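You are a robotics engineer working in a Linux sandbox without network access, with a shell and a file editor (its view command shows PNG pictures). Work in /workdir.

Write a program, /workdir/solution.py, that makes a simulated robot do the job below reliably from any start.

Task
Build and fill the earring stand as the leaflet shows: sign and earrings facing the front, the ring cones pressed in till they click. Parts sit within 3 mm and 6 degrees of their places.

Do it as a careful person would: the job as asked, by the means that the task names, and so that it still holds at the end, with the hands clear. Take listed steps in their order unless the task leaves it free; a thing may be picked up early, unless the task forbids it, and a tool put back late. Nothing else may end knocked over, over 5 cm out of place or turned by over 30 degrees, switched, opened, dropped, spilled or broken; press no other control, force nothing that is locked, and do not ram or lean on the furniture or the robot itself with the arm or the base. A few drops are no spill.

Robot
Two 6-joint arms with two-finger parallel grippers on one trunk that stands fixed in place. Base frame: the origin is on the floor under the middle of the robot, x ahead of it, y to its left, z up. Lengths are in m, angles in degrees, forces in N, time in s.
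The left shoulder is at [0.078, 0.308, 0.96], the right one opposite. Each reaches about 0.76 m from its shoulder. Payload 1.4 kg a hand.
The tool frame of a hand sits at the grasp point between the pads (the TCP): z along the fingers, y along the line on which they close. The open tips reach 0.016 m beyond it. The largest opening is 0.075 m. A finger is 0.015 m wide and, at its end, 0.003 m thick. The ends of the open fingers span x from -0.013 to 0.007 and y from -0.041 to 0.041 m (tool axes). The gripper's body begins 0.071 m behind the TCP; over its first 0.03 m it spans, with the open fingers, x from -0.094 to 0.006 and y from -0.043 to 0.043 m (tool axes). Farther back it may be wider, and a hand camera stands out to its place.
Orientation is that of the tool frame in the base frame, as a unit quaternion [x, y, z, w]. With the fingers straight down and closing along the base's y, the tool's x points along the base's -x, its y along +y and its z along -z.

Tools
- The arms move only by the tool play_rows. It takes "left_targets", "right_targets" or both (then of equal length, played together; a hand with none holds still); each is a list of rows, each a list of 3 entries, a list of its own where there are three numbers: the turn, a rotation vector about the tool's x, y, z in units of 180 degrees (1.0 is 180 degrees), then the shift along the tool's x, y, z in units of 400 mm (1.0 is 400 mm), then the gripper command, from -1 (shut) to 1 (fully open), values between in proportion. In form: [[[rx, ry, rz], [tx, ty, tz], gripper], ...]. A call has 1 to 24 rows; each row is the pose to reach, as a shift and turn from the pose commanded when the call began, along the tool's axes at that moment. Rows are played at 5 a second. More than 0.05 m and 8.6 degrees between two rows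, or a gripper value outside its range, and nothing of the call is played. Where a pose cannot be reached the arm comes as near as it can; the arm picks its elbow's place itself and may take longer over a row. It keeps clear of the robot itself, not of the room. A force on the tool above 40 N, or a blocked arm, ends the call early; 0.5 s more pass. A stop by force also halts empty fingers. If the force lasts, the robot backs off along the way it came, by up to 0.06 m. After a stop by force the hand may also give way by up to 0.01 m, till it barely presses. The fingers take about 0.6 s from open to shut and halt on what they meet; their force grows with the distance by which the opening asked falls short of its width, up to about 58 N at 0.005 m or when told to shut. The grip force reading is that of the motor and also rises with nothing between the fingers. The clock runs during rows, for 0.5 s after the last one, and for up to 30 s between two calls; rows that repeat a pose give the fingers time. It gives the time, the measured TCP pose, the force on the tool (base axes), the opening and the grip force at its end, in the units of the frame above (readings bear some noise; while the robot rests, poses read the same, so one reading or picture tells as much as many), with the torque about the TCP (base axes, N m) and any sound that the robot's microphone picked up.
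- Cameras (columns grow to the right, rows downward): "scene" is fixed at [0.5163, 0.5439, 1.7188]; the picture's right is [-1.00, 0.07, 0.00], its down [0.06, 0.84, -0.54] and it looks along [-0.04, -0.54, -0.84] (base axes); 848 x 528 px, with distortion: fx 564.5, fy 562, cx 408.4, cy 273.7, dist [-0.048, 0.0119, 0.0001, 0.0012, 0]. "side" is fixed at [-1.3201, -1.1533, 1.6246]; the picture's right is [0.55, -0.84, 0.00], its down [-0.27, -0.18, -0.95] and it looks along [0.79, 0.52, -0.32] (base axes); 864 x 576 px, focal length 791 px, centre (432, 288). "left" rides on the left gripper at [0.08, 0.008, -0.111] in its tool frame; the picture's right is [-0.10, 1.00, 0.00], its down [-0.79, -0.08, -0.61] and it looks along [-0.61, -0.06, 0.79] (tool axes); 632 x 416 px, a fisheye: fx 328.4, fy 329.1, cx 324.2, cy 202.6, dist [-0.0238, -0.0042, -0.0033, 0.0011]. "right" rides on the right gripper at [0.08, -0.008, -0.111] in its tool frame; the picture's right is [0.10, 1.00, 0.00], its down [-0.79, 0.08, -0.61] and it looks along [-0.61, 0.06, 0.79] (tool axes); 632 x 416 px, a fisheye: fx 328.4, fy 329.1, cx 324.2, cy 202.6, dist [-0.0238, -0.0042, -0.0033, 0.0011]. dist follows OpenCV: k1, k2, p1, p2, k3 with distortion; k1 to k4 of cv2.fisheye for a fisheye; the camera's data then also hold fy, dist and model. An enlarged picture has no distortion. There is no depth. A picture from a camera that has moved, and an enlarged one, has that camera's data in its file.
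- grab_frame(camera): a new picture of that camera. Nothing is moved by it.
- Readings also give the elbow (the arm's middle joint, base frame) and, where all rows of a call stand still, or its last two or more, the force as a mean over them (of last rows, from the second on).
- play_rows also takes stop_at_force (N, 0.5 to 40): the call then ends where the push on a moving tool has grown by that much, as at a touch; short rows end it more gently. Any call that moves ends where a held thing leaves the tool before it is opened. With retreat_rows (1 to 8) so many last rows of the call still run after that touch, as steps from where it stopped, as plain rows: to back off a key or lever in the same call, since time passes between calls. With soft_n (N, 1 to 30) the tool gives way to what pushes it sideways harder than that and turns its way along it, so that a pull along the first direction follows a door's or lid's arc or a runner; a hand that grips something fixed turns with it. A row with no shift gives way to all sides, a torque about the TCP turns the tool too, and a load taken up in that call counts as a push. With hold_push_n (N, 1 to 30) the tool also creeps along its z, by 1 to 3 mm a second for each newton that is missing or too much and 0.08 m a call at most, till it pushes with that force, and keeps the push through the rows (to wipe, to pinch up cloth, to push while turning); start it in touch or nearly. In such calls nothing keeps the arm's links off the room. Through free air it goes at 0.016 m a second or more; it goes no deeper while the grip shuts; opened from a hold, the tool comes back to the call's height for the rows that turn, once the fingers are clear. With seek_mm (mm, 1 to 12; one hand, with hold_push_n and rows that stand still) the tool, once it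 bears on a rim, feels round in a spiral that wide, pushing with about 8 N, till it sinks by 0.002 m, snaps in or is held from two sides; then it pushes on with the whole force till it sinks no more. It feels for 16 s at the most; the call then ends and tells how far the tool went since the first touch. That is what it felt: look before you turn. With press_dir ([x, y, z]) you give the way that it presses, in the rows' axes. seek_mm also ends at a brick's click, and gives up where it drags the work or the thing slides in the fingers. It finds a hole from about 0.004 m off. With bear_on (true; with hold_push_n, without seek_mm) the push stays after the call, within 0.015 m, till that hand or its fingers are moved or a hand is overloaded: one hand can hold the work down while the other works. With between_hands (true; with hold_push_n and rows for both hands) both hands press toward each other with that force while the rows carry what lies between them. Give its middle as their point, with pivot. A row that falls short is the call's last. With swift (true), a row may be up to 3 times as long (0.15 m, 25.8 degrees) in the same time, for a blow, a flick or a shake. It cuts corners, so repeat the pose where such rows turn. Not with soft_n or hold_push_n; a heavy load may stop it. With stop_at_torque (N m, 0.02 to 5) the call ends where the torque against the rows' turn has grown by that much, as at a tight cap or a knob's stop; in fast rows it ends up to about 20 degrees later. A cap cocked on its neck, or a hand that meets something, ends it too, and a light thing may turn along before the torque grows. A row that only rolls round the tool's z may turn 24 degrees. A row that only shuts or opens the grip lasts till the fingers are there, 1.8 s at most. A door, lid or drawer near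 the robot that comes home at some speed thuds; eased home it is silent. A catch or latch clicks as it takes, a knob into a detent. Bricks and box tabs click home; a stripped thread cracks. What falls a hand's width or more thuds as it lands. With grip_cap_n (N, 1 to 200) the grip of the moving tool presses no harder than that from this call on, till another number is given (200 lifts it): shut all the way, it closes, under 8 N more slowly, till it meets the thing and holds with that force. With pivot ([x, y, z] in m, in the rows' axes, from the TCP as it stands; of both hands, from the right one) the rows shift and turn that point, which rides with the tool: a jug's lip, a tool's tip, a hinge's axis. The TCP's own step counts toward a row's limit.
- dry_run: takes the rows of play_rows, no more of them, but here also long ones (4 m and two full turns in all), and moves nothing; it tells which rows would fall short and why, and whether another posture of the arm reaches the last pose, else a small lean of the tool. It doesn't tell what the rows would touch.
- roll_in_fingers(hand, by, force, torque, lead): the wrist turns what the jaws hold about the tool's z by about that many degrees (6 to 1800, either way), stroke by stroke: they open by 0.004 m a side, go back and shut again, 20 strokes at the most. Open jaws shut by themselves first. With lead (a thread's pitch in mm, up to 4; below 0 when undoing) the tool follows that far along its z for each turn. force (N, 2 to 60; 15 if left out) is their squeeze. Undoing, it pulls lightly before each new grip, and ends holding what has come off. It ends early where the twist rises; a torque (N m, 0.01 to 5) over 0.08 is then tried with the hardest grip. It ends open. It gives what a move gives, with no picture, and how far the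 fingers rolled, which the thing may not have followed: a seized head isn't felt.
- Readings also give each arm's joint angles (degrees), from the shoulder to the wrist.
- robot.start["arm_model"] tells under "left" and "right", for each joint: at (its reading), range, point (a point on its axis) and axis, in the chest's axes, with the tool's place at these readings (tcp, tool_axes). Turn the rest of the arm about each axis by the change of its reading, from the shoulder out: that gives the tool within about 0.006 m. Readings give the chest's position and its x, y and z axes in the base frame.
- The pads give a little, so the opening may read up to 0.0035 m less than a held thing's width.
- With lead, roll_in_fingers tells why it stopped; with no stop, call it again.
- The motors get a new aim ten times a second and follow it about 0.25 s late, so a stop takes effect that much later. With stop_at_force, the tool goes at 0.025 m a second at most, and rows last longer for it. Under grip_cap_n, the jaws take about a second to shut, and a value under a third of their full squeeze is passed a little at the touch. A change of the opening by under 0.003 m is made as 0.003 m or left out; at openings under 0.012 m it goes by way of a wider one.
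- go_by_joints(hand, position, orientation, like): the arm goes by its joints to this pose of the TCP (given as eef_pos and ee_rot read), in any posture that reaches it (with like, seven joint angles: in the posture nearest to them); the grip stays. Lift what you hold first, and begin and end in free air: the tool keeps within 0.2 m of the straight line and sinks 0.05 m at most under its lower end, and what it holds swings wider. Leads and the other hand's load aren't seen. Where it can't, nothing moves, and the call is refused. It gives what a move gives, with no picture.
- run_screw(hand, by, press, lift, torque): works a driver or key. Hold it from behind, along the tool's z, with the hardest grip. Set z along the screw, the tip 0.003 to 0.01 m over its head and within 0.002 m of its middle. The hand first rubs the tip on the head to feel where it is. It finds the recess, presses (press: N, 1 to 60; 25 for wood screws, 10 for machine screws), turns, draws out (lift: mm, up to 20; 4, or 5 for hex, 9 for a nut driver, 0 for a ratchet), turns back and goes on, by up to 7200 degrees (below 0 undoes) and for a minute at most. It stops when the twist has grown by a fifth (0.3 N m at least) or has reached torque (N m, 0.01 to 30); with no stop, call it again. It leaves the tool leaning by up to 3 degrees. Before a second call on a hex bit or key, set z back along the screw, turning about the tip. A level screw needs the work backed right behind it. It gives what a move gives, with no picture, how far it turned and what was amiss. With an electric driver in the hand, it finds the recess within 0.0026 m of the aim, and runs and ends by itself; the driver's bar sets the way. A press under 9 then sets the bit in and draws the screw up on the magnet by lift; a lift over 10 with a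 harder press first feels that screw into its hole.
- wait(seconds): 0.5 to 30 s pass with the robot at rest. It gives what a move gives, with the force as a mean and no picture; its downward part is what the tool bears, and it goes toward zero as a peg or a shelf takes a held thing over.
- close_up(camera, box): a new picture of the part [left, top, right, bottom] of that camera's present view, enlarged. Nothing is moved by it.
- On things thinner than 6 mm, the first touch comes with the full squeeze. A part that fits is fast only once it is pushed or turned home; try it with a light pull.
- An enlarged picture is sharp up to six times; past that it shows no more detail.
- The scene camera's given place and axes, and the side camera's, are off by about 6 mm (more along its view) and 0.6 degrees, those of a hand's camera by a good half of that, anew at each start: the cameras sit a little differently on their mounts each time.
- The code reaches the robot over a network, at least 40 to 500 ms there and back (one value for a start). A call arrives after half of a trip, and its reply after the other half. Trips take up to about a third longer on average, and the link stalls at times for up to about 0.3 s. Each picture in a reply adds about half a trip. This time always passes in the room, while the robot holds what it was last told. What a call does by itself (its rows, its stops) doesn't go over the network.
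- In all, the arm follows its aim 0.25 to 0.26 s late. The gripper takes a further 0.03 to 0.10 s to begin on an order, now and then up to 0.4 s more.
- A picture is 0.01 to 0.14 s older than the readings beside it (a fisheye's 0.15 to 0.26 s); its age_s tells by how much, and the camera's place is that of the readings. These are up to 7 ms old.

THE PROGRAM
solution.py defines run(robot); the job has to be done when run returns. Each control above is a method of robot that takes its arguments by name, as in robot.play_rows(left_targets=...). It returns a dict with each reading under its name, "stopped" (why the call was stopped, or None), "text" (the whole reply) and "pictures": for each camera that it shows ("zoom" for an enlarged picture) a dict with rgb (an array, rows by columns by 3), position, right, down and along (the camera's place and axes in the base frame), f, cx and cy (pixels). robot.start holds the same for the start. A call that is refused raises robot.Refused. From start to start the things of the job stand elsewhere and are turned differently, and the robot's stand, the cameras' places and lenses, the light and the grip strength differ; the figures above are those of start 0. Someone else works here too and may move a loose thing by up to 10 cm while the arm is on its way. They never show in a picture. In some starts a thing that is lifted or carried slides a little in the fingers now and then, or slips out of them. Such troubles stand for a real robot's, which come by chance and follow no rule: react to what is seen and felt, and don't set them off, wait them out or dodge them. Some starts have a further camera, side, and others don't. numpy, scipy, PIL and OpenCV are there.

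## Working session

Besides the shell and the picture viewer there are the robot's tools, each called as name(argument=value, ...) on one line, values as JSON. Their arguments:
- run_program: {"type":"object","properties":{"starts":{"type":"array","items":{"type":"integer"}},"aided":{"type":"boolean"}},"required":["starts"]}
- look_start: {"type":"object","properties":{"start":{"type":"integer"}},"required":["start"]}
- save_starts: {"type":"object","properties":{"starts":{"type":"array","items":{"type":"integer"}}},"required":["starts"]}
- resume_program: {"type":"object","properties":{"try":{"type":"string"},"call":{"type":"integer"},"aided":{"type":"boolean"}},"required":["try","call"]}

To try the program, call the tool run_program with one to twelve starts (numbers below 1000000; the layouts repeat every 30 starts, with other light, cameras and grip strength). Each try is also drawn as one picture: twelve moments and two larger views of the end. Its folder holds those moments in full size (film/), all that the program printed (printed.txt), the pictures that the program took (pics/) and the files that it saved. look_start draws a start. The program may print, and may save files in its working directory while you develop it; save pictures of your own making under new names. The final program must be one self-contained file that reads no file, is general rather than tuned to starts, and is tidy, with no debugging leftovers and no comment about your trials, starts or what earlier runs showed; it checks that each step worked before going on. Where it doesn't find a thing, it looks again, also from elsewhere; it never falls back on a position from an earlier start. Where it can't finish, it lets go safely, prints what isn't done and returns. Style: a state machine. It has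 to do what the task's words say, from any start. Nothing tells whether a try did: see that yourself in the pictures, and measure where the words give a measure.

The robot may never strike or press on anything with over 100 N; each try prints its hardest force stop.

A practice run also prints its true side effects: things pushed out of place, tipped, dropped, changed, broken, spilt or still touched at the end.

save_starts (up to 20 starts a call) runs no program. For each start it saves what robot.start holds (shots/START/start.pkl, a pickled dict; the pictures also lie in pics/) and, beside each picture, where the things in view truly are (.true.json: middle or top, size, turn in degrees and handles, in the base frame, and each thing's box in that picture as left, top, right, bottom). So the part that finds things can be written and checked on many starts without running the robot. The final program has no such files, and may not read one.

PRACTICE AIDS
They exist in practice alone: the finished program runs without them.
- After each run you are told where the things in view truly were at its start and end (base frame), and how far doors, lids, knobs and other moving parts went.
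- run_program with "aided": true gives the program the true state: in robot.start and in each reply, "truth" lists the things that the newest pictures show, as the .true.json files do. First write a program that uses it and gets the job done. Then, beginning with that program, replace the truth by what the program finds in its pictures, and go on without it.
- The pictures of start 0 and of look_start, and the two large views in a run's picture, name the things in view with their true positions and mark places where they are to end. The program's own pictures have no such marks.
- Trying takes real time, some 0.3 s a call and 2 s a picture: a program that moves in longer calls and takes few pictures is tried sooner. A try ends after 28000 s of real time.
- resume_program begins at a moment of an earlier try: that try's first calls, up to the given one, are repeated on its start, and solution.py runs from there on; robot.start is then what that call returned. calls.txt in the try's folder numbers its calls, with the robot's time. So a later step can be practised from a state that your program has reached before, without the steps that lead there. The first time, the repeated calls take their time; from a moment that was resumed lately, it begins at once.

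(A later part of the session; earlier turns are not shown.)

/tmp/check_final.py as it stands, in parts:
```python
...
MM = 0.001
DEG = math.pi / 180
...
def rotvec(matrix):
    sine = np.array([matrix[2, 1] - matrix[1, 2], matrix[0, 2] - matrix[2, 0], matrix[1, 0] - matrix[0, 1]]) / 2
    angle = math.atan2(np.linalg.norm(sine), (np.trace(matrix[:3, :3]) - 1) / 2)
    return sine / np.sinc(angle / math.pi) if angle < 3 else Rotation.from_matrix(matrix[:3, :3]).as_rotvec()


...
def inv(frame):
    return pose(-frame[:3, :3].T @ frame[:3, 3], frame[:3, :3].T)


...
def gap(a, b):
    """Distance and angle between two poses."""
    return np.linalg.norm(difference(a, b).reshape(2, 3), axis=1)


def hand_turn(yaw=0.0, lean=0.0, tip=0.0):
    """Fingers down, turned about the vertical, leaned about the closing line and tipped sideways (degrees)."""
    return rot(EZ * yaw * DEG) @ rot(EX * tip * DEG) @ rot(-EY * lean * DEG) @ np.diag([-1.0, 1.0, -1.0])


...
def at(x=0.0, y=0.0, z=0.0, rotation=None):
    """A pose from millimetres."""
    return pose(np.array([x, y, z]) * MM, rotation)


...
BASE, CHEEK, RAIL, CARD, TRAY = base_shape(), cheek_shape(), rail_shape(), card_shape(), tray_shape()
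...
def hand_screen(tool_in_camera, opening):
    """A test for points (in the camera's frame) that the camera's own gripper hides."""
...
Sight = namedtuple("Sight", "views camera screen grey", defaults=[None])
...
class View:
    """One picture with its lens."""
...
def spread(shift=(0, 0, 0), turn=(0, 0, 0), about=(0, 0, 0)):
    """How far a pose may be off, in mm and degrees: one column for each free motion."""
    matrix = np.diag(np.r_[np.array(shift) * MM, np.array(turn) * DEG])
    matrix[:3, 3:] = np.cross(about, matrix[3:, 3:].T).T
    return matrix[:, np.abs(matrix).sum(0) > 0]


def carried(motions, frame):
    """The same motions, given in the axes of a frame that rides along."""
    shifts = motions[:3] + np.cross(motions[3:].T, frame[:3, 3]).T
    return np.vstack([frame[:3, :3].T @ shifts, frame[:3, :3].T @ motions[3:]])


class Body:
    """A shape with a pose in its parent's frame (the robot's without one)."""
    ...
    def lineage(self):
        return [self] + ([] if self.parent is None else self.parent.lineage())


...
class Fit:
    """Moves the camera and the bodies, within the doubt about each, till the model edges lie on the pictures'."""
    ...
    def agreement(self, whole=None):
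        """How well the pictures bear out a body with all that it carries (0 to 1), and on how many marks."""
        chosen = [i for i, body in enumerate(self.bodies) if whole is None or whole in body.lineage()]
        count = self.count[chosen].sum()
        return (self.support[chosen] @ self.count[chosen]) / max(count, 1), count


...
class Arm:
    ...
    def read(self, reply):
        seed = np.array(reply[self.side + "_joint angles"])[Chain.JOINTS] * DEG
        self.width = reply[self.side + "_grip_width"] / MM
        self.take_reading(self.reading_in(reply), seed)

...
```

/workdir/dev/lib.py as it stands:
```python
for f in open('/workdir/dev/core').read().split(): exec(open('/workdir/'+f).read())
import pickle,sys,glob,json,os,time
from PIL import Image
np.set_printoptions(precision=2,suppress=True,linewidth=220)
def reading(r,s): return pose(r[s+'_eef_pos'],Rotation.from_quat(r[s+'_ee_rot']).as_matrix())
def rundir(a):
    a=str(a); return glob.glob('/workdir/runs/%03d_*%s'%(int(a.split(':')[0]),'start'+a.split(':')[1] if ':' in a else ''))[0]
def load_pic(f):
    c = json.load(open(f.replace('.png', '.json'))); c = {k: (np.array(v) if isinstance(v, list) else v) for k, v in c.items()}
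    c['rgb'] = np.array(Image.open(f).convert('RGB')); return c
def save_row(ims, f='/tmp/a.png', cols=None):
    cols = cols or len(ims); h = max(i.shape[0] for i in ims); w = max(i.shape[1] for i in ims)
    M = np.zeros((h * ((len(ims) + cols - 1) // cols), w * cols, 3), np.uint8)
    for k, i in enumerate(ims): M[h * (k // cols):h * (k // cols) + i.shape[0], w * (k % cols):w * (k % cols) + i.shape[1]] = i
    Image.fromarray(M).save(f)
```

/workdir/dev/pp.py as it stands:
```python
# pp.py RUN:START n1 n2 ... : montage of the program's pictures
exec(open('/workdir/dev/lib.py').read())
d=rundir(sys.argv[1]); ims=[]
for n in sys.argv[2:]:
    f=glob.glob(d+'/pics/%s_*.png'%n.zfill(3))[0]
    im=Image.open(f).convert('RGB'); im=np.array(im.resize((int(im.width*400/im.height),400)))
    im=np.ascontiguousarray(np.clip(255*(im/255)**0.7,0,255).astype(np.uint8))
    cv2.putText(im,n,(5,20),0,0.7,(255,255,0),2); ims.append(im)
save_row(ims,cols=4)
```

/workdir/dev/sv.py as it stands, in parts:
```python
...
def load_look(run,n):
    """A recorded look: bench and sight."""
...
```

```bash
cd /workdir; sed -n 135,162p runs/045_start329/log.txt | cut -c1-220; cat > dev/t_len.py <<'EOF'
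exec(open('/workdir/dev/sv.py').read())
d=rundir('43:329')
mounts={}
for f in sorted(glob.glob(rundir('45:329')+'/look0*.pkl')):
    L=pickle.load(open(f,'rb')); mounts['left' if L['mount'][1,3]>0 else 'right']=L['mount']
def P(n): return View(load_pic(glob.glob(d+'/pics/%03d_*.png'%n)[0]))
def wide(n,side,width,guess):
    mount=mounts[side]; s=Sight([P(n),P(n+1)],Body(None,mount),hand_screen(inv(mount),width)); res=[]
    for dy in range(-42,43,7):
        b=Body(RAIL,inv(guess)@at(0,dy,0)); g=inv(b.local)
        f=Fit([s],[b],{b:carried(spread((4,2,4),(2,4,2)),inv(g))},starts=800); g=inv(b.local)
        res.append((f.evidence,f.agreement(),(g[:3,3]/MM).round(1),(rotvec(inv(guess)@g)/DEG).round(1),dy))
    print(n)
    for r in sorted(res,key=lambda r:-r[0])[:6]: print('   ev %.0f %.2f/%d'%(r[0],*r[1]),*r[2:])
if __name__=='__main__':
  G=lambda z: at(0,20,z,hand_turn(-90,20))
  wide(395,'left',28,G(21+32+45)); wide(398,'left',28,G(21+32)); wide(406,'left',15,G(21)); wide(412,'left',15,G(21)); wide(417,'left',15,G(21)); wide(476,'left',15,G(21))
EOF
python3 dev/t_len.py
```

```text
[280]    ===== plan rail right [ 0.98  0.17 -0.  ] [380.   0. 939.] [-12.  70.  11.]
[285]      look056 r 0.68/1008 cam 5.8 0.5 rail 0.81/253 moved 1.1 0.6 0.7s
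[285]       ~nearby 79 rail 78.48 [ 438. -428.  748.] [ 67.  72. -66.] 
[288]      look057 r 0.67/773 cam 2.8 0.2 rail 0.86/175 moved 0.3 0.2 0.6s
[288]    hover [4.  1.1 4. ] [-0.1 -0.5 -0.1]
[291]      look058 r 0.69/926 cam 1.2 0.2 rail 0.83/348 moved 0.3 0.5 0.6s
[291]    hover [ 0.7 -0.7 -0.3] [ 0.7 -0.5  0.1]
[293]    grip 21.1 [-0.6 -2.2  0.6] [ 0.4 -0.3  0.1]
[295]    lifted [ 0.6 -1.9  9. ] [-0.1 -0.  -0.1]
[298]      look059 r 0.67/696 cam 0.5 0.1 rail 0.88/152 moved 1.3 0.7 0.5s
[300]    ===== take [ 0.   -0.34 -0.94] [322.3 110.2 954.8] [ 0. 20. 21.]
[303]      look060 l 0.67/1597 cam 2.3 0.3 tray 0.72/250 moved 6.3 2.0 0.8s
[303]       ~side rail -30.45 [379.  62. 945.] [-10.  19.  46.] 
[306]      look061 l 0.69/1287 cam 2.1 0.2 tray 0.77/315 moved 5.7 1.2 0.7s
[306]    hover [-5.2  3.4  1.1] [-0.6 -0.8  0.2]
[309]      look062 l 0.70/1467 cam 0.8 0.2 tray 0.78/427 moved 1.3 0.5 0.7s
[309]    hover [0.2 1.9 1. ] [ 0.4 -0.2 -0.2]
[311]    grip 15.1 [ 0.  -0.7  0.2] [-0.5  0.7 -0.2]
[317]      look063 l 0.68/1344 cam 1.0 0.2 rail 0.75/313 moved 1.7 0.4 0.7s
[320]      look064 l 0.75/1071 cam 2.4 0.4 rail 0.78/280 moved 0.3 0.3 base 0.75/715 moved 0.9 0.2 cheek 0.63/36 moved 0.2 0.3 cheek 0.83/26 moved 0.1 0.1 0.7s
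[323]      look065 l 0.76/876 cam 0.7 0.3 rail 0.80/306 moved 0.1 0.2 base 0.74/568 moved 0.3 0.2 cheek 0.71/24 moved 0.2 0.3 cheek 0.87/32 moved 0.4 0.4 0.6s
[323]    hover [-0.5  0.5  0.8] [-0.  -0.5  0.2]
[337]      look066 l 0.78/829 cam 0.7 0.2 rail 0.77/313 moved 0.3 0.2 base 0.79/516 moved 0.0 0.0 cheek 0.80/28 moved 0.2 0.2 cheek 0.84/89 moved 0.4 0.5 0.2s
[337]    [ 2.1 -2.1 10.8] [ 1.  -3.2 10.9] [-0.4 -3.6 10.8] [-4.2 -2.8  8.5] [-2.7 -1.7  5.4] [-0.9  0.9  5. ] [-0.5  5.2  0.8] [-0.5  4.6  0. ] [-1.3  1.6  0.2]
      pressed [-0.4  1.8  0.8] [0.1 0.3 0.2]
[342]      look067 l 0.78/1077 cam 1.7 0.5 base 0.78/1039 moved 0.7 0.3 cheek 0.73/45 moved 0.3 0.2 cheek 0.82/34 moved 0.2 0.3 rail 0.79/480 moved 1.0 0.1 0.2s
[342]    sits bottom rail [-0.1  1.   0.2] [-0.1 -0.1  0.1]
[342]    ===== fit_in sign left [ 0.   -0.83 -0.56] [495.8  18.6 906.9] [ 0. 45. 36.]
395
   ev 87 0.77/316 [ -4.2  51.6 101.8] [ 2.6  1.  -0.3] -28
   ev 87 0.77/314 [ -4.2  51.7 101.9] [ 2.6  1.  -0.3] -35
   ev 75 0.72/310 [ -4.4  59.  100.8] [ 2.5 -0.5 -0.2] -42
   ev 56 0.68/323 [ -4.6 -21.9 100.4] [ 2.4  1.9 -0.2] 42
   ev 55 0.68/323 [ -4.4 -19.8 100.7] [ 2.5 -0.2 -0.2] 35
   ev 54 0.69/332 [ -4.4  -7.8 101.3] [ 2.5  0.6 -0.2] 28
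398
   ev 119 0.77/425 [-0.5 57.6 57. ] [-0.1  0.3  0.1] -35
   ev 119 0.77/425 [-0.5 57.6 57. ] [-0.1  0.3  0.1] -42
   ev 119 0.77/425 [-0.5 57.6 57. ] [-0.1  0.3  0.1] -28
   ev 73 0.68/466 [-0.4 -5.  56.2] [0.  0.1 0.1] 21
   ev 73 0.68/467 [-0.5 -5.2 55.9] [-0.  -0.   0.2] 28
   ev 72 0.67/468 [-0.5 -5.5 55.5] [-0.  -0.1  0.2] 35
406
   ev 82 0.75/248 [ 0.1 54.9 24.7] [ 0.8 -0.2  0. ] -21
   ev 82 0.75/248 [ 0.1 55.  24.9] [ 0.3 -0.2  0.2] -28
   ev 81 0.75/248 [ 0.1 55.  24.9] [ 0.3 -0.2  0.2] -35
   ev 81 0.75/248 [ 0.1 55.  24.9] [ 0.2 -0.1  0.2] -42
   ev 44 0.59/332 [ 0.  -8.7 23.5] [-0.2 -0.7  0.4] 28
   ev 43 0.58/332 [ 0.  -9.3 23. ] [-0.2 -0.9  0.4] 35
412
   ev 96 0.82/230 [ 0.1 54.9 24.7] [ 0.7 -0.4 -0.1] -42
   ev 96 0.82/230 [ 0.1 54.9 24.7] [ 0.7 -0.4 -0.1] -35
   ev 96 0.82/230 [ 0.1 54.9 24.7] [ 0.7 -0.4 -0.1] -28
   ev 96 0.82/230 [ 0.1 54.9 24.7] [ 0.7 -0.4 -0.1] -21
   ev 35 0.52/348 [-0.  -8.7 23.6] [ 0.3 -0.8  0.1] 28
   ev 34 0.51/352 [-0.1 -9.2 23.2] [ 0.2 -1.   0.1] 35
417
   ev 113 0.83/278 [ 0.1 54.9 24.7] [ 0.8 -0.4 -0. ] -42
   ev 113 0.83/278 [ 0.1 54.9 24.7] [ 0.8 -0.4 -0. ] -35
   ev 113 0.83/278 [ 0.1 54.9 24.7] [ 0.8 -0.4 -0. ] -28
   ev 58 0.66/293 [ 0.  41.6 24.1] [ 0.3 -1.6  0. ] -21
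   ev 55 0.62/358 [-0.  -8.5 23.7] [ 0.4 -0.7  0.1] 21
   ev 55 0.62/359 [-0.1 -9.  23.3] [ 0.4 -0.9  0.1] 28
476
   ev 70 0.76/223 [ 0.  53.1 24.5] [-0.5  6.5  0.3] -28
   ev 70 0.75/224 [ 0.1 53.  24.4] [0.1 6.5 0.2] -42
   ev 69 0.75/224 [ 0.1 53.  24.4] [0.6 6.5 0. ] -35
   ev 59 0.68/301 [ 0.1 -8.8 24.7] [ 1.   6.7 -0.2] 35
   ev 59 0.68/302 [ 0.1 -8.7 24.9] [ 1.1  6.8 -0.2] 28
   ev 44 0.62/308 [ 0.2 -3.4 25.5] [ 0.9  5.2 -0.4] 21
```

```bash
cd /workdir; nproc; for r in $(ls runs | cut -c1-3 | sort -u | tail -22); do echo -n "$r: "; ls -d runs/${r}_* | wc -l | tr '\n' ' '; ls runs/${r}_*/look001.pkl 2>/dev/null | wc -l; done; du -sh runs; df -h /workdir | tail -1
```

```text
2
024: 12 12
025: 6 6
026: 12 12
027: 2 2
028: 12 12
029: 12 12
030: 12 12
031: 12 12
032: 8 8
033: 12 12
034: 12 12
035: 6 6
036: 4 4
037: 4 4
038: 12 12
039: 12 12
040: 12 12
041: 12 0
042: 12 0
043: 6 0
044: 1 0
045: 4 4
31G	runs
/dev/vda        252G   33G   49G  41% /
```

```bash
cd /workdir; cat > dev/t_along.py <<'EOF'
exec(open('/workdir/dev/sv.py').read())
cv2.setNumThreads(1)
ALONG = spread((0.5, 3, 1), (1, 0.5, 0.3))
def along(b,s,part):
    before=part.local; others=[x for x in b.bodies if x is not part and part not in x.lineage()]; res=[]
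    for shift in range(-48,49,8):
        part.local=before@at(0,shift)
        f=Fit([s],[part],{part:ALONG},others,starts=200)
        res.append((f.evidence,f.agreement(),(inv(before)@part.local)[1,3]/MM,shift))
    part.local=before
    return res
if __name__=='__main__':
  out=[]
  for d in sorted(sum((glob.glob('/workdir/runs/%03d_*'%int(r)) for r in sys.argv[2:]),[])):
    run='%d:%s'%(int(os.path.basename(d)[:3]),d.split('start')[1])
    if not os.path.exists(d+'/log.pkl'): continue
    prev=None
    for f in sorted(glob.glob(d+'/look*.pkl')):
        L=pickle.load(open(f,'rb')); n=int(f[-7:-4]); held=[(nm,fr) for nm,fr,_,h in L['parts'] if h and nm in('rail','sign')]
        todo=None
        if held: todo=('held',)+held[0]
        elif prev: 
            c=[(nm,fr) for nm,fr,_,h in L['parts'] if nm==prev[0] and gap(fr,prev[1])[0]<0.02]
            if c and len(L['views'])==2: todo=('after',)+c[0]
        if not todo and len(L['views'])==2:
            c=[(nm,fr) for nm,fr,_,h in L['parts'] if nm=='rail' and fr[2,3]>0.885]
            if c: todo=('offer',)+c[0]
        prev=held[0] if held else None
        if not todo: continue
        try: b,s=load_look(run,n)
        except Exception as e: print(run,n,e); continue
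        part=next(p for p in b.parts if np.allclose(p.frame,todo[2]))
        t=time.time(); res=along(b,s,part)
        out.append((run,n,todo[0],todo[1],res,time.time()-t))
    pickle.dump(out,open(sys.argv[1],'wb'))
EOF
export OMP_NUM_THREADS=1 OPENBLAS_NUM_THREADS=1; (timeout 3000 python3 dev/t_along.py /tmp/al1.pkl 45 40 34 > /tmp/al1.log 2>&1 &) ; (timeout 3000 python3 dev/t_along.py /tmp/al2.pkl 39 38 > /tmp/al2.log 2>&1 &) ; sleep 420
cat > dev/t_along2.py <<'EOF'
import pickle,numpy as np,sys
out=sum((pickle.load(open(f,'rb')) for f in ('/tmp/al1.pkl','/tmp/al2.pkl')),[])
print(len(out),len({o[0] for o in out}),np.mean([o[5] for o in out]))
rows=[]
for run,n,what,name,res,t in out:
    near=[r for r in res if abs(r[2])<3]; far=[r for r in res if abs(r[2])>=3]
    own=max(near,key=lambda r:r[0]) if near else [r for r in res if r[3]==0][0]; alt=max(far,key=lambda r:r[0])
    rows.append((alt[0]-own[0],run,n,what,name,own[0],own[1],own[2],alt[0],alt[1],alt[2]))
for key in sorted({(r[3],r[4]) for r in rows}):
    v=np.array([r[0] for r in rows if (r[3],r[4])==key]); print(key,len(v),np.percentile(v,[5,50,90,97,100]).round())
for r in sorted(rows,reverse=True)[:int(sys.argv[1])]: print('%.0f %s %d %s %s own %.0f %.2f/%d @%.1f'%(*r[:6],*r[6],r[7]),'alt %.0f %.2f/%d @%.1f'%(r[8],*r[9],r[10]))
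EOF
cat /tmp/al?.log | tail; python3 dev/t_along2.py 40
```

```text
1681 52 0.32952222619859467
('after', 'rail') 220 [-36. -21. -14.  -7.   7.]
('after', 'sign') 50 [-17.  -5.   2.   5.  10.]
('held', 'rail') 1078 [-49. -19.  -9.  -5.  25.]
('held', 'sign') 311 [-48. -25.  -5.  -1.  12.]
('offer', 'rail') 22 [-30. -22. -11.   1.   1.]
25 40:255 70 held rail own 66 0.75/265 @0.5 alt 90 0.84/273 @-6.8
24 40:255 69 held rail own 69 0.77/280 @1.1 alt 93 0.84/299 @-7.0
24 40:255 68 held rail own 61 0.74/253 @-0.1 alt 86 0.82/259 @-6.4
18 45:320 50 held rail own -4 0.38/306 @0.2 alt 14 0.46/223 @-21.5
12 38:242 64 held sign own 35 0.66/243 @-2.1 alt 46 0.67/258 @3.9
10 38:234 83 after sign own 59 0.81/174 @1.4 alt 69 0.86/178 @7.8
7 40:259 50 after rail own 101 0.79/381 @0.1 alt 107 0.76/497 @5.9
6 39:255 73 after sign own 59 0.79/177 @2.0 alt 65 0.77/190 @8.1
5 40:255 79 after sign own 73 0.85/192 @2.4 alt 78 0.86/201 @10.2
4 38:241 84 after sign own 60 0.79/186 @2.1 alt 63 0.78/195 @4.2
3 40:261 80 held sign own 54 0.86/178 @-0.0 alt 57 0.85/199 @5.2
3 39:253 13 after rail own 103 0.81/381 @0.1 alt 105 0.76/491 @8.2
2 40:234 65 after sign own 62 0.80/184 @1.4 alt 64 0.80/187 @3.5
2 40:258 91 after sign own 56 0.78/168 @3.0 alt 58 0.78/172 @4.8
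1 45:329 60 offer rail own 68 0.72/274 @-5.3 alt 69 0.73/274 @-6.2
1 39:254 85 held sign own 45 0.78/189 @2.2 alt 46 0.76/199 @3.8
1 38:242 70 after sign own 64 0.83/179 @1.8 alt 65 0.83/181 @3.1
1 40:262 89 after sign own 57 0.78/172 @0.9 alt 58 0.79/175 @3.2
1 40:257 79 after sign own 59 0.80/178 @2.7 alt 60 0.75/282 @47.8
1 38:237 94 after sign own 63 0.81/180 @2.8 alt 64 0.80/185 @4.9
1 38:234 73 held sign own 64 0.74/262 @0.8 alt 65 0.66/338 @39.9
1 38:234 80 held sign own 62 0.74/261 @0.4 alt 63 0.70/275 @4.7
1 39:253 12 held rail own 40 0.85/106 @-0.3 alt 40 0.82/121 @6.6
1 40:261 77 held sign own 53 0.79/196 @0.1 alt 54 0.79/212 @4.1
0 39:255 70 held sign own 66 0.79/232 @3.2 alt 66 0.79/232 @3.3
0 34:220 82 after sign own 34 0.65/179 @0.6 alt 34 0.67/177 @-5.4
0 40:255 71 held rail own 88 0.82/272 @-6.6 alt 88 0.82/272 @-6.7
0 45:329 61 offer rail own 79 0.74/353 @-2.8 alt 79 0.74/352 @-3.0
0 34:210 84 held sign own 53 0.80/210 @-0.1 alt 53 0.81/215 @3.2
0 34:217 88 after sign own 68 0.83/191 @1.5 alt 68 0.78/205 @4.3
-0 40:261 79 held sign own 62 0.81/210 @-0.1 alt 62 0.76/250 @5.9
-1 39:255 72 held sign own 40 0.83/151 @0.0 alt 39 0.83/167 @8.8
-1 40:261 81 after sign own 69 0.83/191 @0.6 alt 69 0.82/194 @4.1
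-1 39:244 68 after sign own 64 0.82/177 @0.8 alt 63 0.80/182 @6.6
-1 34:217 16 held rail own 41 0.81/114 @-2.1 alt 40 0.80/113 @-3.0
-1 40:261 78 held sign own 61 0.82/201 @-0.0 alt 59 0.84/206 @5.7
-1 40:234 60 held sign own 65 0.79/240 @0.0 alt 64 0.76/257 @5.4
-1 34:219 69 held sign own 42 0.80/148 @-0.0 alt 41 0.77/162 @5.4
-2 34:221 50 after rail own 104 0.83/389 @-0.6 alt 103 0.79/491 @-23.0
-2 34:219 70 after sign own 66 0.80/186 @2.2 alt 64 0.77/194 @5.1
```

```bash
cd /workdir; for d in runs/041_start310 runs/042_start319 runs/042_start320; do echo == $d; cat $d/printed.txt; done; cat > dev/t_len2.py <<'EOF'
# true grip on a held rail in the pictures of an un-logged try
exec(open('/workdir/dev/sv.py').read())
cv2.setNumThreads(1)
run,s0=sys.argv[1].split(':'); d=rundir(sys.argv[1]); mounts={}
for f in sorted(glob.glob(rundir('45:'+s0)+'/look0*.pkl')):
    L=pickle.load(open(f,'rb')); mounts['left' if L['mount'][1,3]>0 else 'right']=L['mount']
fs=sorted((f for f in glob.glob(d+'/pics/*.png') if not os.path.basename(f).startswith('000')),key=lambda f:int(os.path.basename(f).split('_')[0]))
calls=[l.split() for l in open(d+'/calls.txt')]; pics=[c for c in calls if c[3] in('grab_frame','close_up')]
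for k,(c,f) in enumerate(zip(pics,fs)):
    if c[3]=='grab_frame' and k+1<len(fs) and 'zoom' in fs[k+1]:
        j=json.load(open(f[:-4]+'.json')); 
        if abs(j['along'][1])>0.6: print(c[0],c[1],os.path.basename(f)[:-4],[round(x*1000) for x in j['position']],end=' | ')
EOF
for r in 41:310 42:319 42:320; do echo; echo == $r; python3 dev/t_len2.py $r; done
```

```text
== runs/041_start310
fit_in: the rail does not go in
The earring stand is built and filled.
== runs/042_start319
fit_in: the rail does not go in
fit_in: the rail does not go in
The earring stand is built and filled.
== runs/042_start320
fit_in: the rail has slid in the fingers
fit_in: the left hand does not get to its place
park: the left hand does not get to its place
park: the rail has slid in the fingers
fit_in: the rail does not go in
fit_in: the rail does not go in
fit_in: the top rail does not sit well
fetch: the rail has moved
fetch: the rail is not where it was
fetch: the right arm fell short: stopped in row 4 (right hand): the held thing left the tool; the commanded pose is now the measured one
fit_in: the card has slid in the fingers
The earring stand is built and filled.

== 41:310
20 62.4 026_left [358, 176, 937] | 23 69.4 030_left [364, 170, 892] | 30 78.6 038_left [365, 172, 883] | 43 106.5 055_left [336, 257, 874] | 166 311.1 196_left [339, 239, 923] | 169 318.2 199_left [340, 239, 879] | 172 323.9 203_left [339, 239, 877] | 179 333.6 210_left [340, 239, 866] | 184 351.2 216_left [468, 209, 1001] | 187 356.4 219_left [470, 208, 959] | 190 361.6 222_left [469, 210, 958] | 204 383.6 238_left [475, 218, 944] | 209 389.0 243_left [475, 218, 971] | 214 403.8 249_right [381, -320, 926] | 217 410.8 252_right [384, -319, 881] | 220 416.4 255_right [382, -323, 878] | 227 425.4 263_right [382, -322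, 870] | 230 431.9 266_right [424, -75, 969] | 233 437.1 269_right [419, -75, 923] | 236 443.0 272_right [419, -72, 924] | 252 469.0 289_right [422, -67, 913] | 261 482.3 299_right [422, -70, 911] | 270 495.7 308_right [421, -70, 909] | 279 509.1 318_right [422, -74, 908] | 283 514.1 322_right [419, -69, 955] | 285 515.4 324_right [419, -70, 955] | 288 520.6 327_right [420, -69, 918] | 302 543.1 342_right [421, -76, 908] | 311 556.5 352_right [420, -71, 906] | 320 570.0 361_right [422, -76, 904] | 329 583.5 371_right [422, -74, 903] | 333 588.4 375_right [421, -80, 950] | 336 594.2 378_right [421, -80, 913] | 352 620.2 395_right [422, -75, 902] | 361 633.7 404_right [423, -76, 901] | 370 647.1 413_right [423, -74, 901] | 379 660.6 423_right [424, -76, 901] | 404 715.4 449_right [350, -340, 864] | 407 719.0 452_right [350, -332, 920] | 410 725.9 456_right [353, -330, 880] | 417 735.4 463_right [352, -332, 871] | 420 742.0 466_right [424, -73, 966] | 423 747.1 469_right [422, -75, 923] | 426 752.8 472_right [418, -73, 922] | 429 758.3 475_right [420, -72, 923] | 444 782.5 491_right [423, -68, 908] | 449 787.9 496_right [423, -68, 936] | 454 803.1 501_left [275, 321, 927] | 457 810.0 505_left [279, 321, 882] | 460 815.0 508_left [281, 324, 884] | 467 824.2 515_left [282, 324, 875] | 473 853.8 522_right [331, -117, 1103] | 476 859.9 525_right [325, -110, 1051] | 479 865.8 528_right [327, -112, 1048] | 487 885.9 536_right [317, -103, 1018] | 490 891.2 539_right [386, -33, 940] | 493 897.0 542_right [385, -30, 898] | 496 902.2 546_right [382, -29, 895] | 510 924.3 560_right [385, -25, 880] | 515 929.7 565_right [385, -26, 907] | 540 977.8 591_left [506, 266, 1016] | 543 983.0 594_left [509, 260, 972] | 561 1011.7 613_left [507, 270, 943] | 566 1017.3 618_left [507, 270, 973] |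 957 1710.7 1019_left [403, 311, 925] | 959 1712.3 1021_left [403, 311, 924] | 962 1718.3 1024_left [404, 310, 882] | 969 1728.5 1031_left [408, 312, 861] | 1000 1782.4 1062_left [242, -88, 878] | 1004 1796.1 1066_left [496, 275, 895] | 1007 1801.4 1070_left [495, 277, 849] | 1009 1802.4 1072_left [495, 277, 849] | 1012 1807.8 1075_left [493, 275, 847] | 1014 1808.6 1077_left [493, 275, 847] | 1021 1818.3 1084_left [497, 275, 830] | 1025 1827.3 1088_left [263, 69, 902] | 1028 1833.1 1091_left [262, 64, 857] | 1039 1850.1 1102_left [263, 48, 812] | 1049 1864.6 1112_left [262, 49, 846] | 1051 1866.0 1114_left [262, 48, 846] | 
== 42:319
21 67.9 027_left [371, 214, 928] | 24 75.2 031_left [378, 209, 884] | 27 80.4 035_left [380, 213, 881] | 34 89.7 043_left [384, 214, 872] | 45 109.3 057_left [385, 496, 879] | 49 120.5 062_left [332, 230, 928] | 52 127.6 066_left [330, 228, 884] | 59 137.1 074_left [328, 229, 874] | 70 153.1 087_left [324, 266, 878] | 204 371.9 236_left [375, 242, 929] | 207 378.0 239_left [374, 246, 885] | 210 383.1 242_left [373, 245, 885] | 217 392.4 250_left [372, 246, 874] | 222 407.9 255_left [465, 214, 992] | 225 413.1 259_left [470, 213, 950] | 228 418.1 262_left [470, 217, 951] | 243 441.9 278_left [474, 223, 937] | 248 447.4 283_left [474, 224, 964] | 254 463.6 290_right [456, -366, 930] | 257 470.0 293_right [461, -366, 886] | 264 479.6 300_right [459, -371, 873] | 268 488.0 305_right [443, -71, 970] | 271 493.5 308_right [436, -73, 923] | 274 498.6 311_right [435, -68, 924] | 289 522.8 327_right [442, -63, 917] | 298 535.6 336_right [443, -66, 916] | 307 548.7 346_right [443, -64, 915] | 316 561.9 355_right [444, -67, 914] | 320 566.6 359_right [440, -62, 961] | 323 572.2 363_right [437, -61, 926] | 336 592.7 376_right [441, -67, 913] | 345 606.0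 386_right [441, -65, 911] | 354 619.2 395_right [443, -69, 909] | 363 632.7 404_right [442, -68, 905] | 367 637.7 409_right [439, -76, 950] | 370 642.9 412_right [440, -76, 913] | 386 669.4 428_right [443, -71, 901] | 395 682.9 438_right [444, -76, 898] | 404 697.0 447_right [444, -75, 894] | 413 710.7 457_right [443, -78, 889] | 438 765.2 483_right [375, -345, 847] | 441 770.5 486_right [376, -328, 920] | 444 778.1 489_right [377, -326, 882] | 451 787.7 497_right [375, -327, 872] | 454 793.8 500_right [438, -70, 965] | 457 799.7 503_right [436, -69, 924] | 460 805.4 506_right [439, -67, 924] | 476 831.0 523_right [442, -62, 916] | 480 836.0 527_right [439, -62, 957] | 483 842.0 530_right [437, -62, 920] | 497 864.4 544_right [443, -66, 908] | 506 877.3 554_right [442, -67, 904] | 515 890.7 563_right [445, -70, 900] | 524 904.3 572_right [444, -72, 896] | 528 909.5 576_right [442, -79, 941] | 531 915.3 579_right [442, -80, 903] | 547 941.9 596_right [444, -72, 892] | 556 955.6 605_right [444, -76, 888] | 565 969.3 615_right [444, -75, 884] | 574 982.3 624_right [443, -78, 880] | 599 1037.2 650_right [375, -344, 840] | 602 1042.6 653_right [376, -327, 921] | 605 1050.1 656_right [376, -326, 883] | 612 1059.6 663_right [376, -326, 872] | 615 1065.8 666_right [440, -68, 962] | 618 1071.5 669_right [438, -68, 922] | 621 1077.4 673_right [438, -67, 923] | 637 1103.5 689_right [444, -63, 920] | 641 1109.5 693_right [443, -63, 957] | 644 1115.3 696_right [441, -62, 921] | 657 1135.9 710_right [442, -65, 905] | 662 1142.1 715_right [444, -63, 932] | 667 1157.7 720_left [342, 471, 957] | 670 1164.9 723_left [342, 468, 915] | 677 1174.4 730_left [343, 471, 902] | 680 1180.4 733_left [393, 171, 965] | 683 1185.7 736_left [393, 170, 920] | 697 1208.0 751_left [400, 178, 906] | 702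 1213.5 756_left [400, 178, 933] | 720 1247.9 774_left [508, 268, 1015] | 723 1253.1 777_left [511, 262, 973] | 726 1258.4 781_left [508, 268, 975] | 729 1263.7 784_left [508, 263, 975] | 747 1292.7 802_left [509, 271, 941] | 752 1298.5 807_left [510, 271, 977] | 1135 1990.4 1198_left [399, 312, 912] | 1137 1991.2 1200_left [399, 312, 912] | 1140 1996.5 1203_left [400, 309, 867] | 1142 1997.4 1205_left [400, 309, 867] | 1149 2007.4 1212_left [405, 313, 849] | 1176 2049.0 1240_left [246, -96, 832] | 1178 2050.1 1242_left [246, -96, 832] | 1188 2064.6 1252_left [246, -95, 864] | 1192 2077.2 1256_left [472, 307, 913] | 1195 2082.4 1259_left [471, 310, 868] | 1202 2092.3 1266_left [475, 312, 850] | 1220 2122.2 1285_left [247, 74, 831] | 1229 2134.9 1294_left [247, 73, 866] | 
== 42:320
35 128.8 047_left [386, 272, 929] | 38 135.5 050_left [384, 271, 887] | 45 144.7 059_left [385, 276, 873] | 61 175.9 078_right [303, -257, 928] | 64 182.1 082_right [307, -251, 881] | 71 191.4 089_right [312, -250, 870] | 83 215.5 104_right [353, -238, 874] | 220 437.3 253_left [499, 66, 984] | 222 438.3 255_left [499, 66, 984] | 225 444.8 259_left [517, 50, 956] | 227 446.0 261_left [517, 50, 956] | 262 511.6 298_left [500, 45, 975] | 264 513.2 300_left [500, 45, 974] | 267 519.2 303_left [499, 42, 938] | 269 520.6 305_left [499, 42, 938] | 326 681.7 367_right [305, -186, 1055] | 329 687.4 370_right [311, -181, 1003] | 332 693.1 373_right [312, -182, 1001] | 339 707.5 380_right [294, -164, 978] | 361 759.9 404_left [489, 75, 958] | 364 765.0 407_left [487, 76, 918] | 367 770.1 410_left [487, 74, 916] | 382 793.5 425_left [487, 81, 902] | 391 806.2 435_left [488, 78, 897] | 399 817.2 443_left [489, 82, 892] | 408 830.0 452_left [489, 80, 887] | 412 835.1 456_left [488, 86, 935] | 415 840.2 460_left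 [489, 85, 901] | 431 865.3 476_left [488, 80, 882] | 438 875.3 483_left [489, 83, 877] | 445 885.3 491_left [490, 82, 870] | 454 898.5 500_left [489, 83, 865] | 458 903.3 504_left [488, 80, 910] | 461 908.8 507_left [488, 81, 877] | 476 932.9 523_left [486, 88, 862] | 485 945.5 532_left [488, 84, 857] | 494 958.6 541_left [488, 89, 857] | 503 971.3 550_left [489, 82, 859] | 540 1057.0 589_left [487, 77, 927] | 543 1062.7 592_left [489, 81, 874] | 546 1067.8 595_left [492, 79, 869] | 562 1093.1 611_left [486, 82, 858] | 566 1097.4 616_left [488, 80, 908] | 569 1103.0 619_left [489, 78, 873] | 572 1108.1 622_left [490, 81, 872] | 588 1133.1 638_left [489, 90, 858] | 597 1146.2 647_left [487, 89, 857] | 604 1155.6 655_left [488, 90, 857] | 613 1168.2 664_left [488, 89, 857] | 617 1172.5 668_left [491, 82, 902] | 620 1178.3 671_left [492, 80, 868] | 636 1203.8 687_left [488, 90, 856] | 672 1288.2 725_left [488, 79, 912] | 674 1289.5 727_left [488, 79, 912] | 677 1295.4 730_left [490, 80, 858] | 680 1300.4 733_left [490, 76, 854] | 683 1305.4 736_left [490, 78, 855] | 699 1330.6 752_left [488, 82, 842] | 704 1336.3 757_left [487, 81, 866] | 710 1352.6 764_right [475, -193, 994] | 713 1358.2 767_right [476, -191, 948] | 715 1359.5 769_right [476, -191, 948] | 718 1365.2 772_right [478, -194, 947] | 720 1366.5 774_right [478, -194, 946] | 727 1376.5 781_right [482, -191, 936] | 729 1378.2 783_right [482, -191, 937] | 732 1380.9 786_right [480, -193, 965] | 735 1386.2 789_right [477, -191, 930] | 738 1391.6 792_right [475, -196, 931] | 741 1396.9 795_right [477, -190, 931] | 757 1422.2 811_right [479, -188, 912] | 762 1428.2 817_right [480, -188, 936] | 766 1438.2 821_right [383, -444, 956] | 769 1445.7 824_right [383, -444, 909] | 772 1449.7 827_right [360, -434, 952] | 774 1450.7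 829_right [360, -433, 952] | 790 1502.1 846_right [337, -293, 928] | 793 1509.2 849_right [338, -292, 884] | 796 1514.7 852_right [336, -292, 881] | 834 1622.8 891_right [334, -293, 928] | 837 1630.0 894_right [336, -293, 881] | 840 1635.5 897_right [333, -292, 881] | 847 1645.0 904_right [334, -291, 873] | 852 1660.8 909_right [430, -180, 971] | 855 1666.6 912_right [428, -179, 926] | 858 1672.3 916_right [433, -181, 925] | 874 1698.0 932_right [438, -176, 909] | 879 1703.7 937_right [438, -177, 934] | 884 1719.0 942_right [405, -411, 940] | 887 1725.2 945_right [402, -414, 893] | 890 1730.1 948_right [397, -411, 891] | 893 1735.0 951_right [395, -411, 891] | 900 1744.1 958_right [396, -411, 880] | 905 1759.2 963_right [390, -178, 937] | 908 1764.6 967_right [390, -177, 892] | 911 1769.6 970_right [395, -178, 895] | 926 1792.9 985_right [399, -172, 879] | 931 1798.5 990_right [400, -172, 905] | 950 1831.9 1009_left [519, 108, 1020] | 953 1836.8 1012_left [518, 104, 976] | 956 1841.8 1015_left [515, 108, 981] | 959 1846.8 1018_left [516, 105, 977] | 978 1876.7 1038_left [518, 113, 942] | 983 1881.8 1043_left [519, 114, 971] | 1348 2483.0 1413_left [421, 308, 913] | 1351 2488.4 1416_left [424, 305, 869] | 1354 2493.9 1419_left [418, 306, 865] | 1361 2503.9 1426_left [427, 306, 848] | 1365 2514.3 1430_left [271, -35, 856] | 1368 2519.8 1433_left [267, -38, 813] | 1371 2525.3 1436_left [262, -38, 813] | 1382 2542.0 1448_left [267, -48, 833] | 1384 2543.0 1450_left [267, -48, 833] | 1393 2555.4 1459_left [266, -45, 861] | 1397 2567.6 1463_left [464, 112, 912] | 1400 2572.8 1466_left [466, 112, 866] | 1402 2573.6 1468_left [466, 112, 866] | 1409 2583.2 1475_left [470, 110, 847] | 1439 2627.1 1505_left [242, -71, 834] | 1441 2628.1 1507_left [242, -71, 834] | 1451 2642.2 1517_left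 [241, -70, 864] | 
```

```bash
cd /workdir; python3 dev/pp.py 42:319 311 327 336 355 404 457 506 523 544 624 689 710
```

```text
(no output)
```

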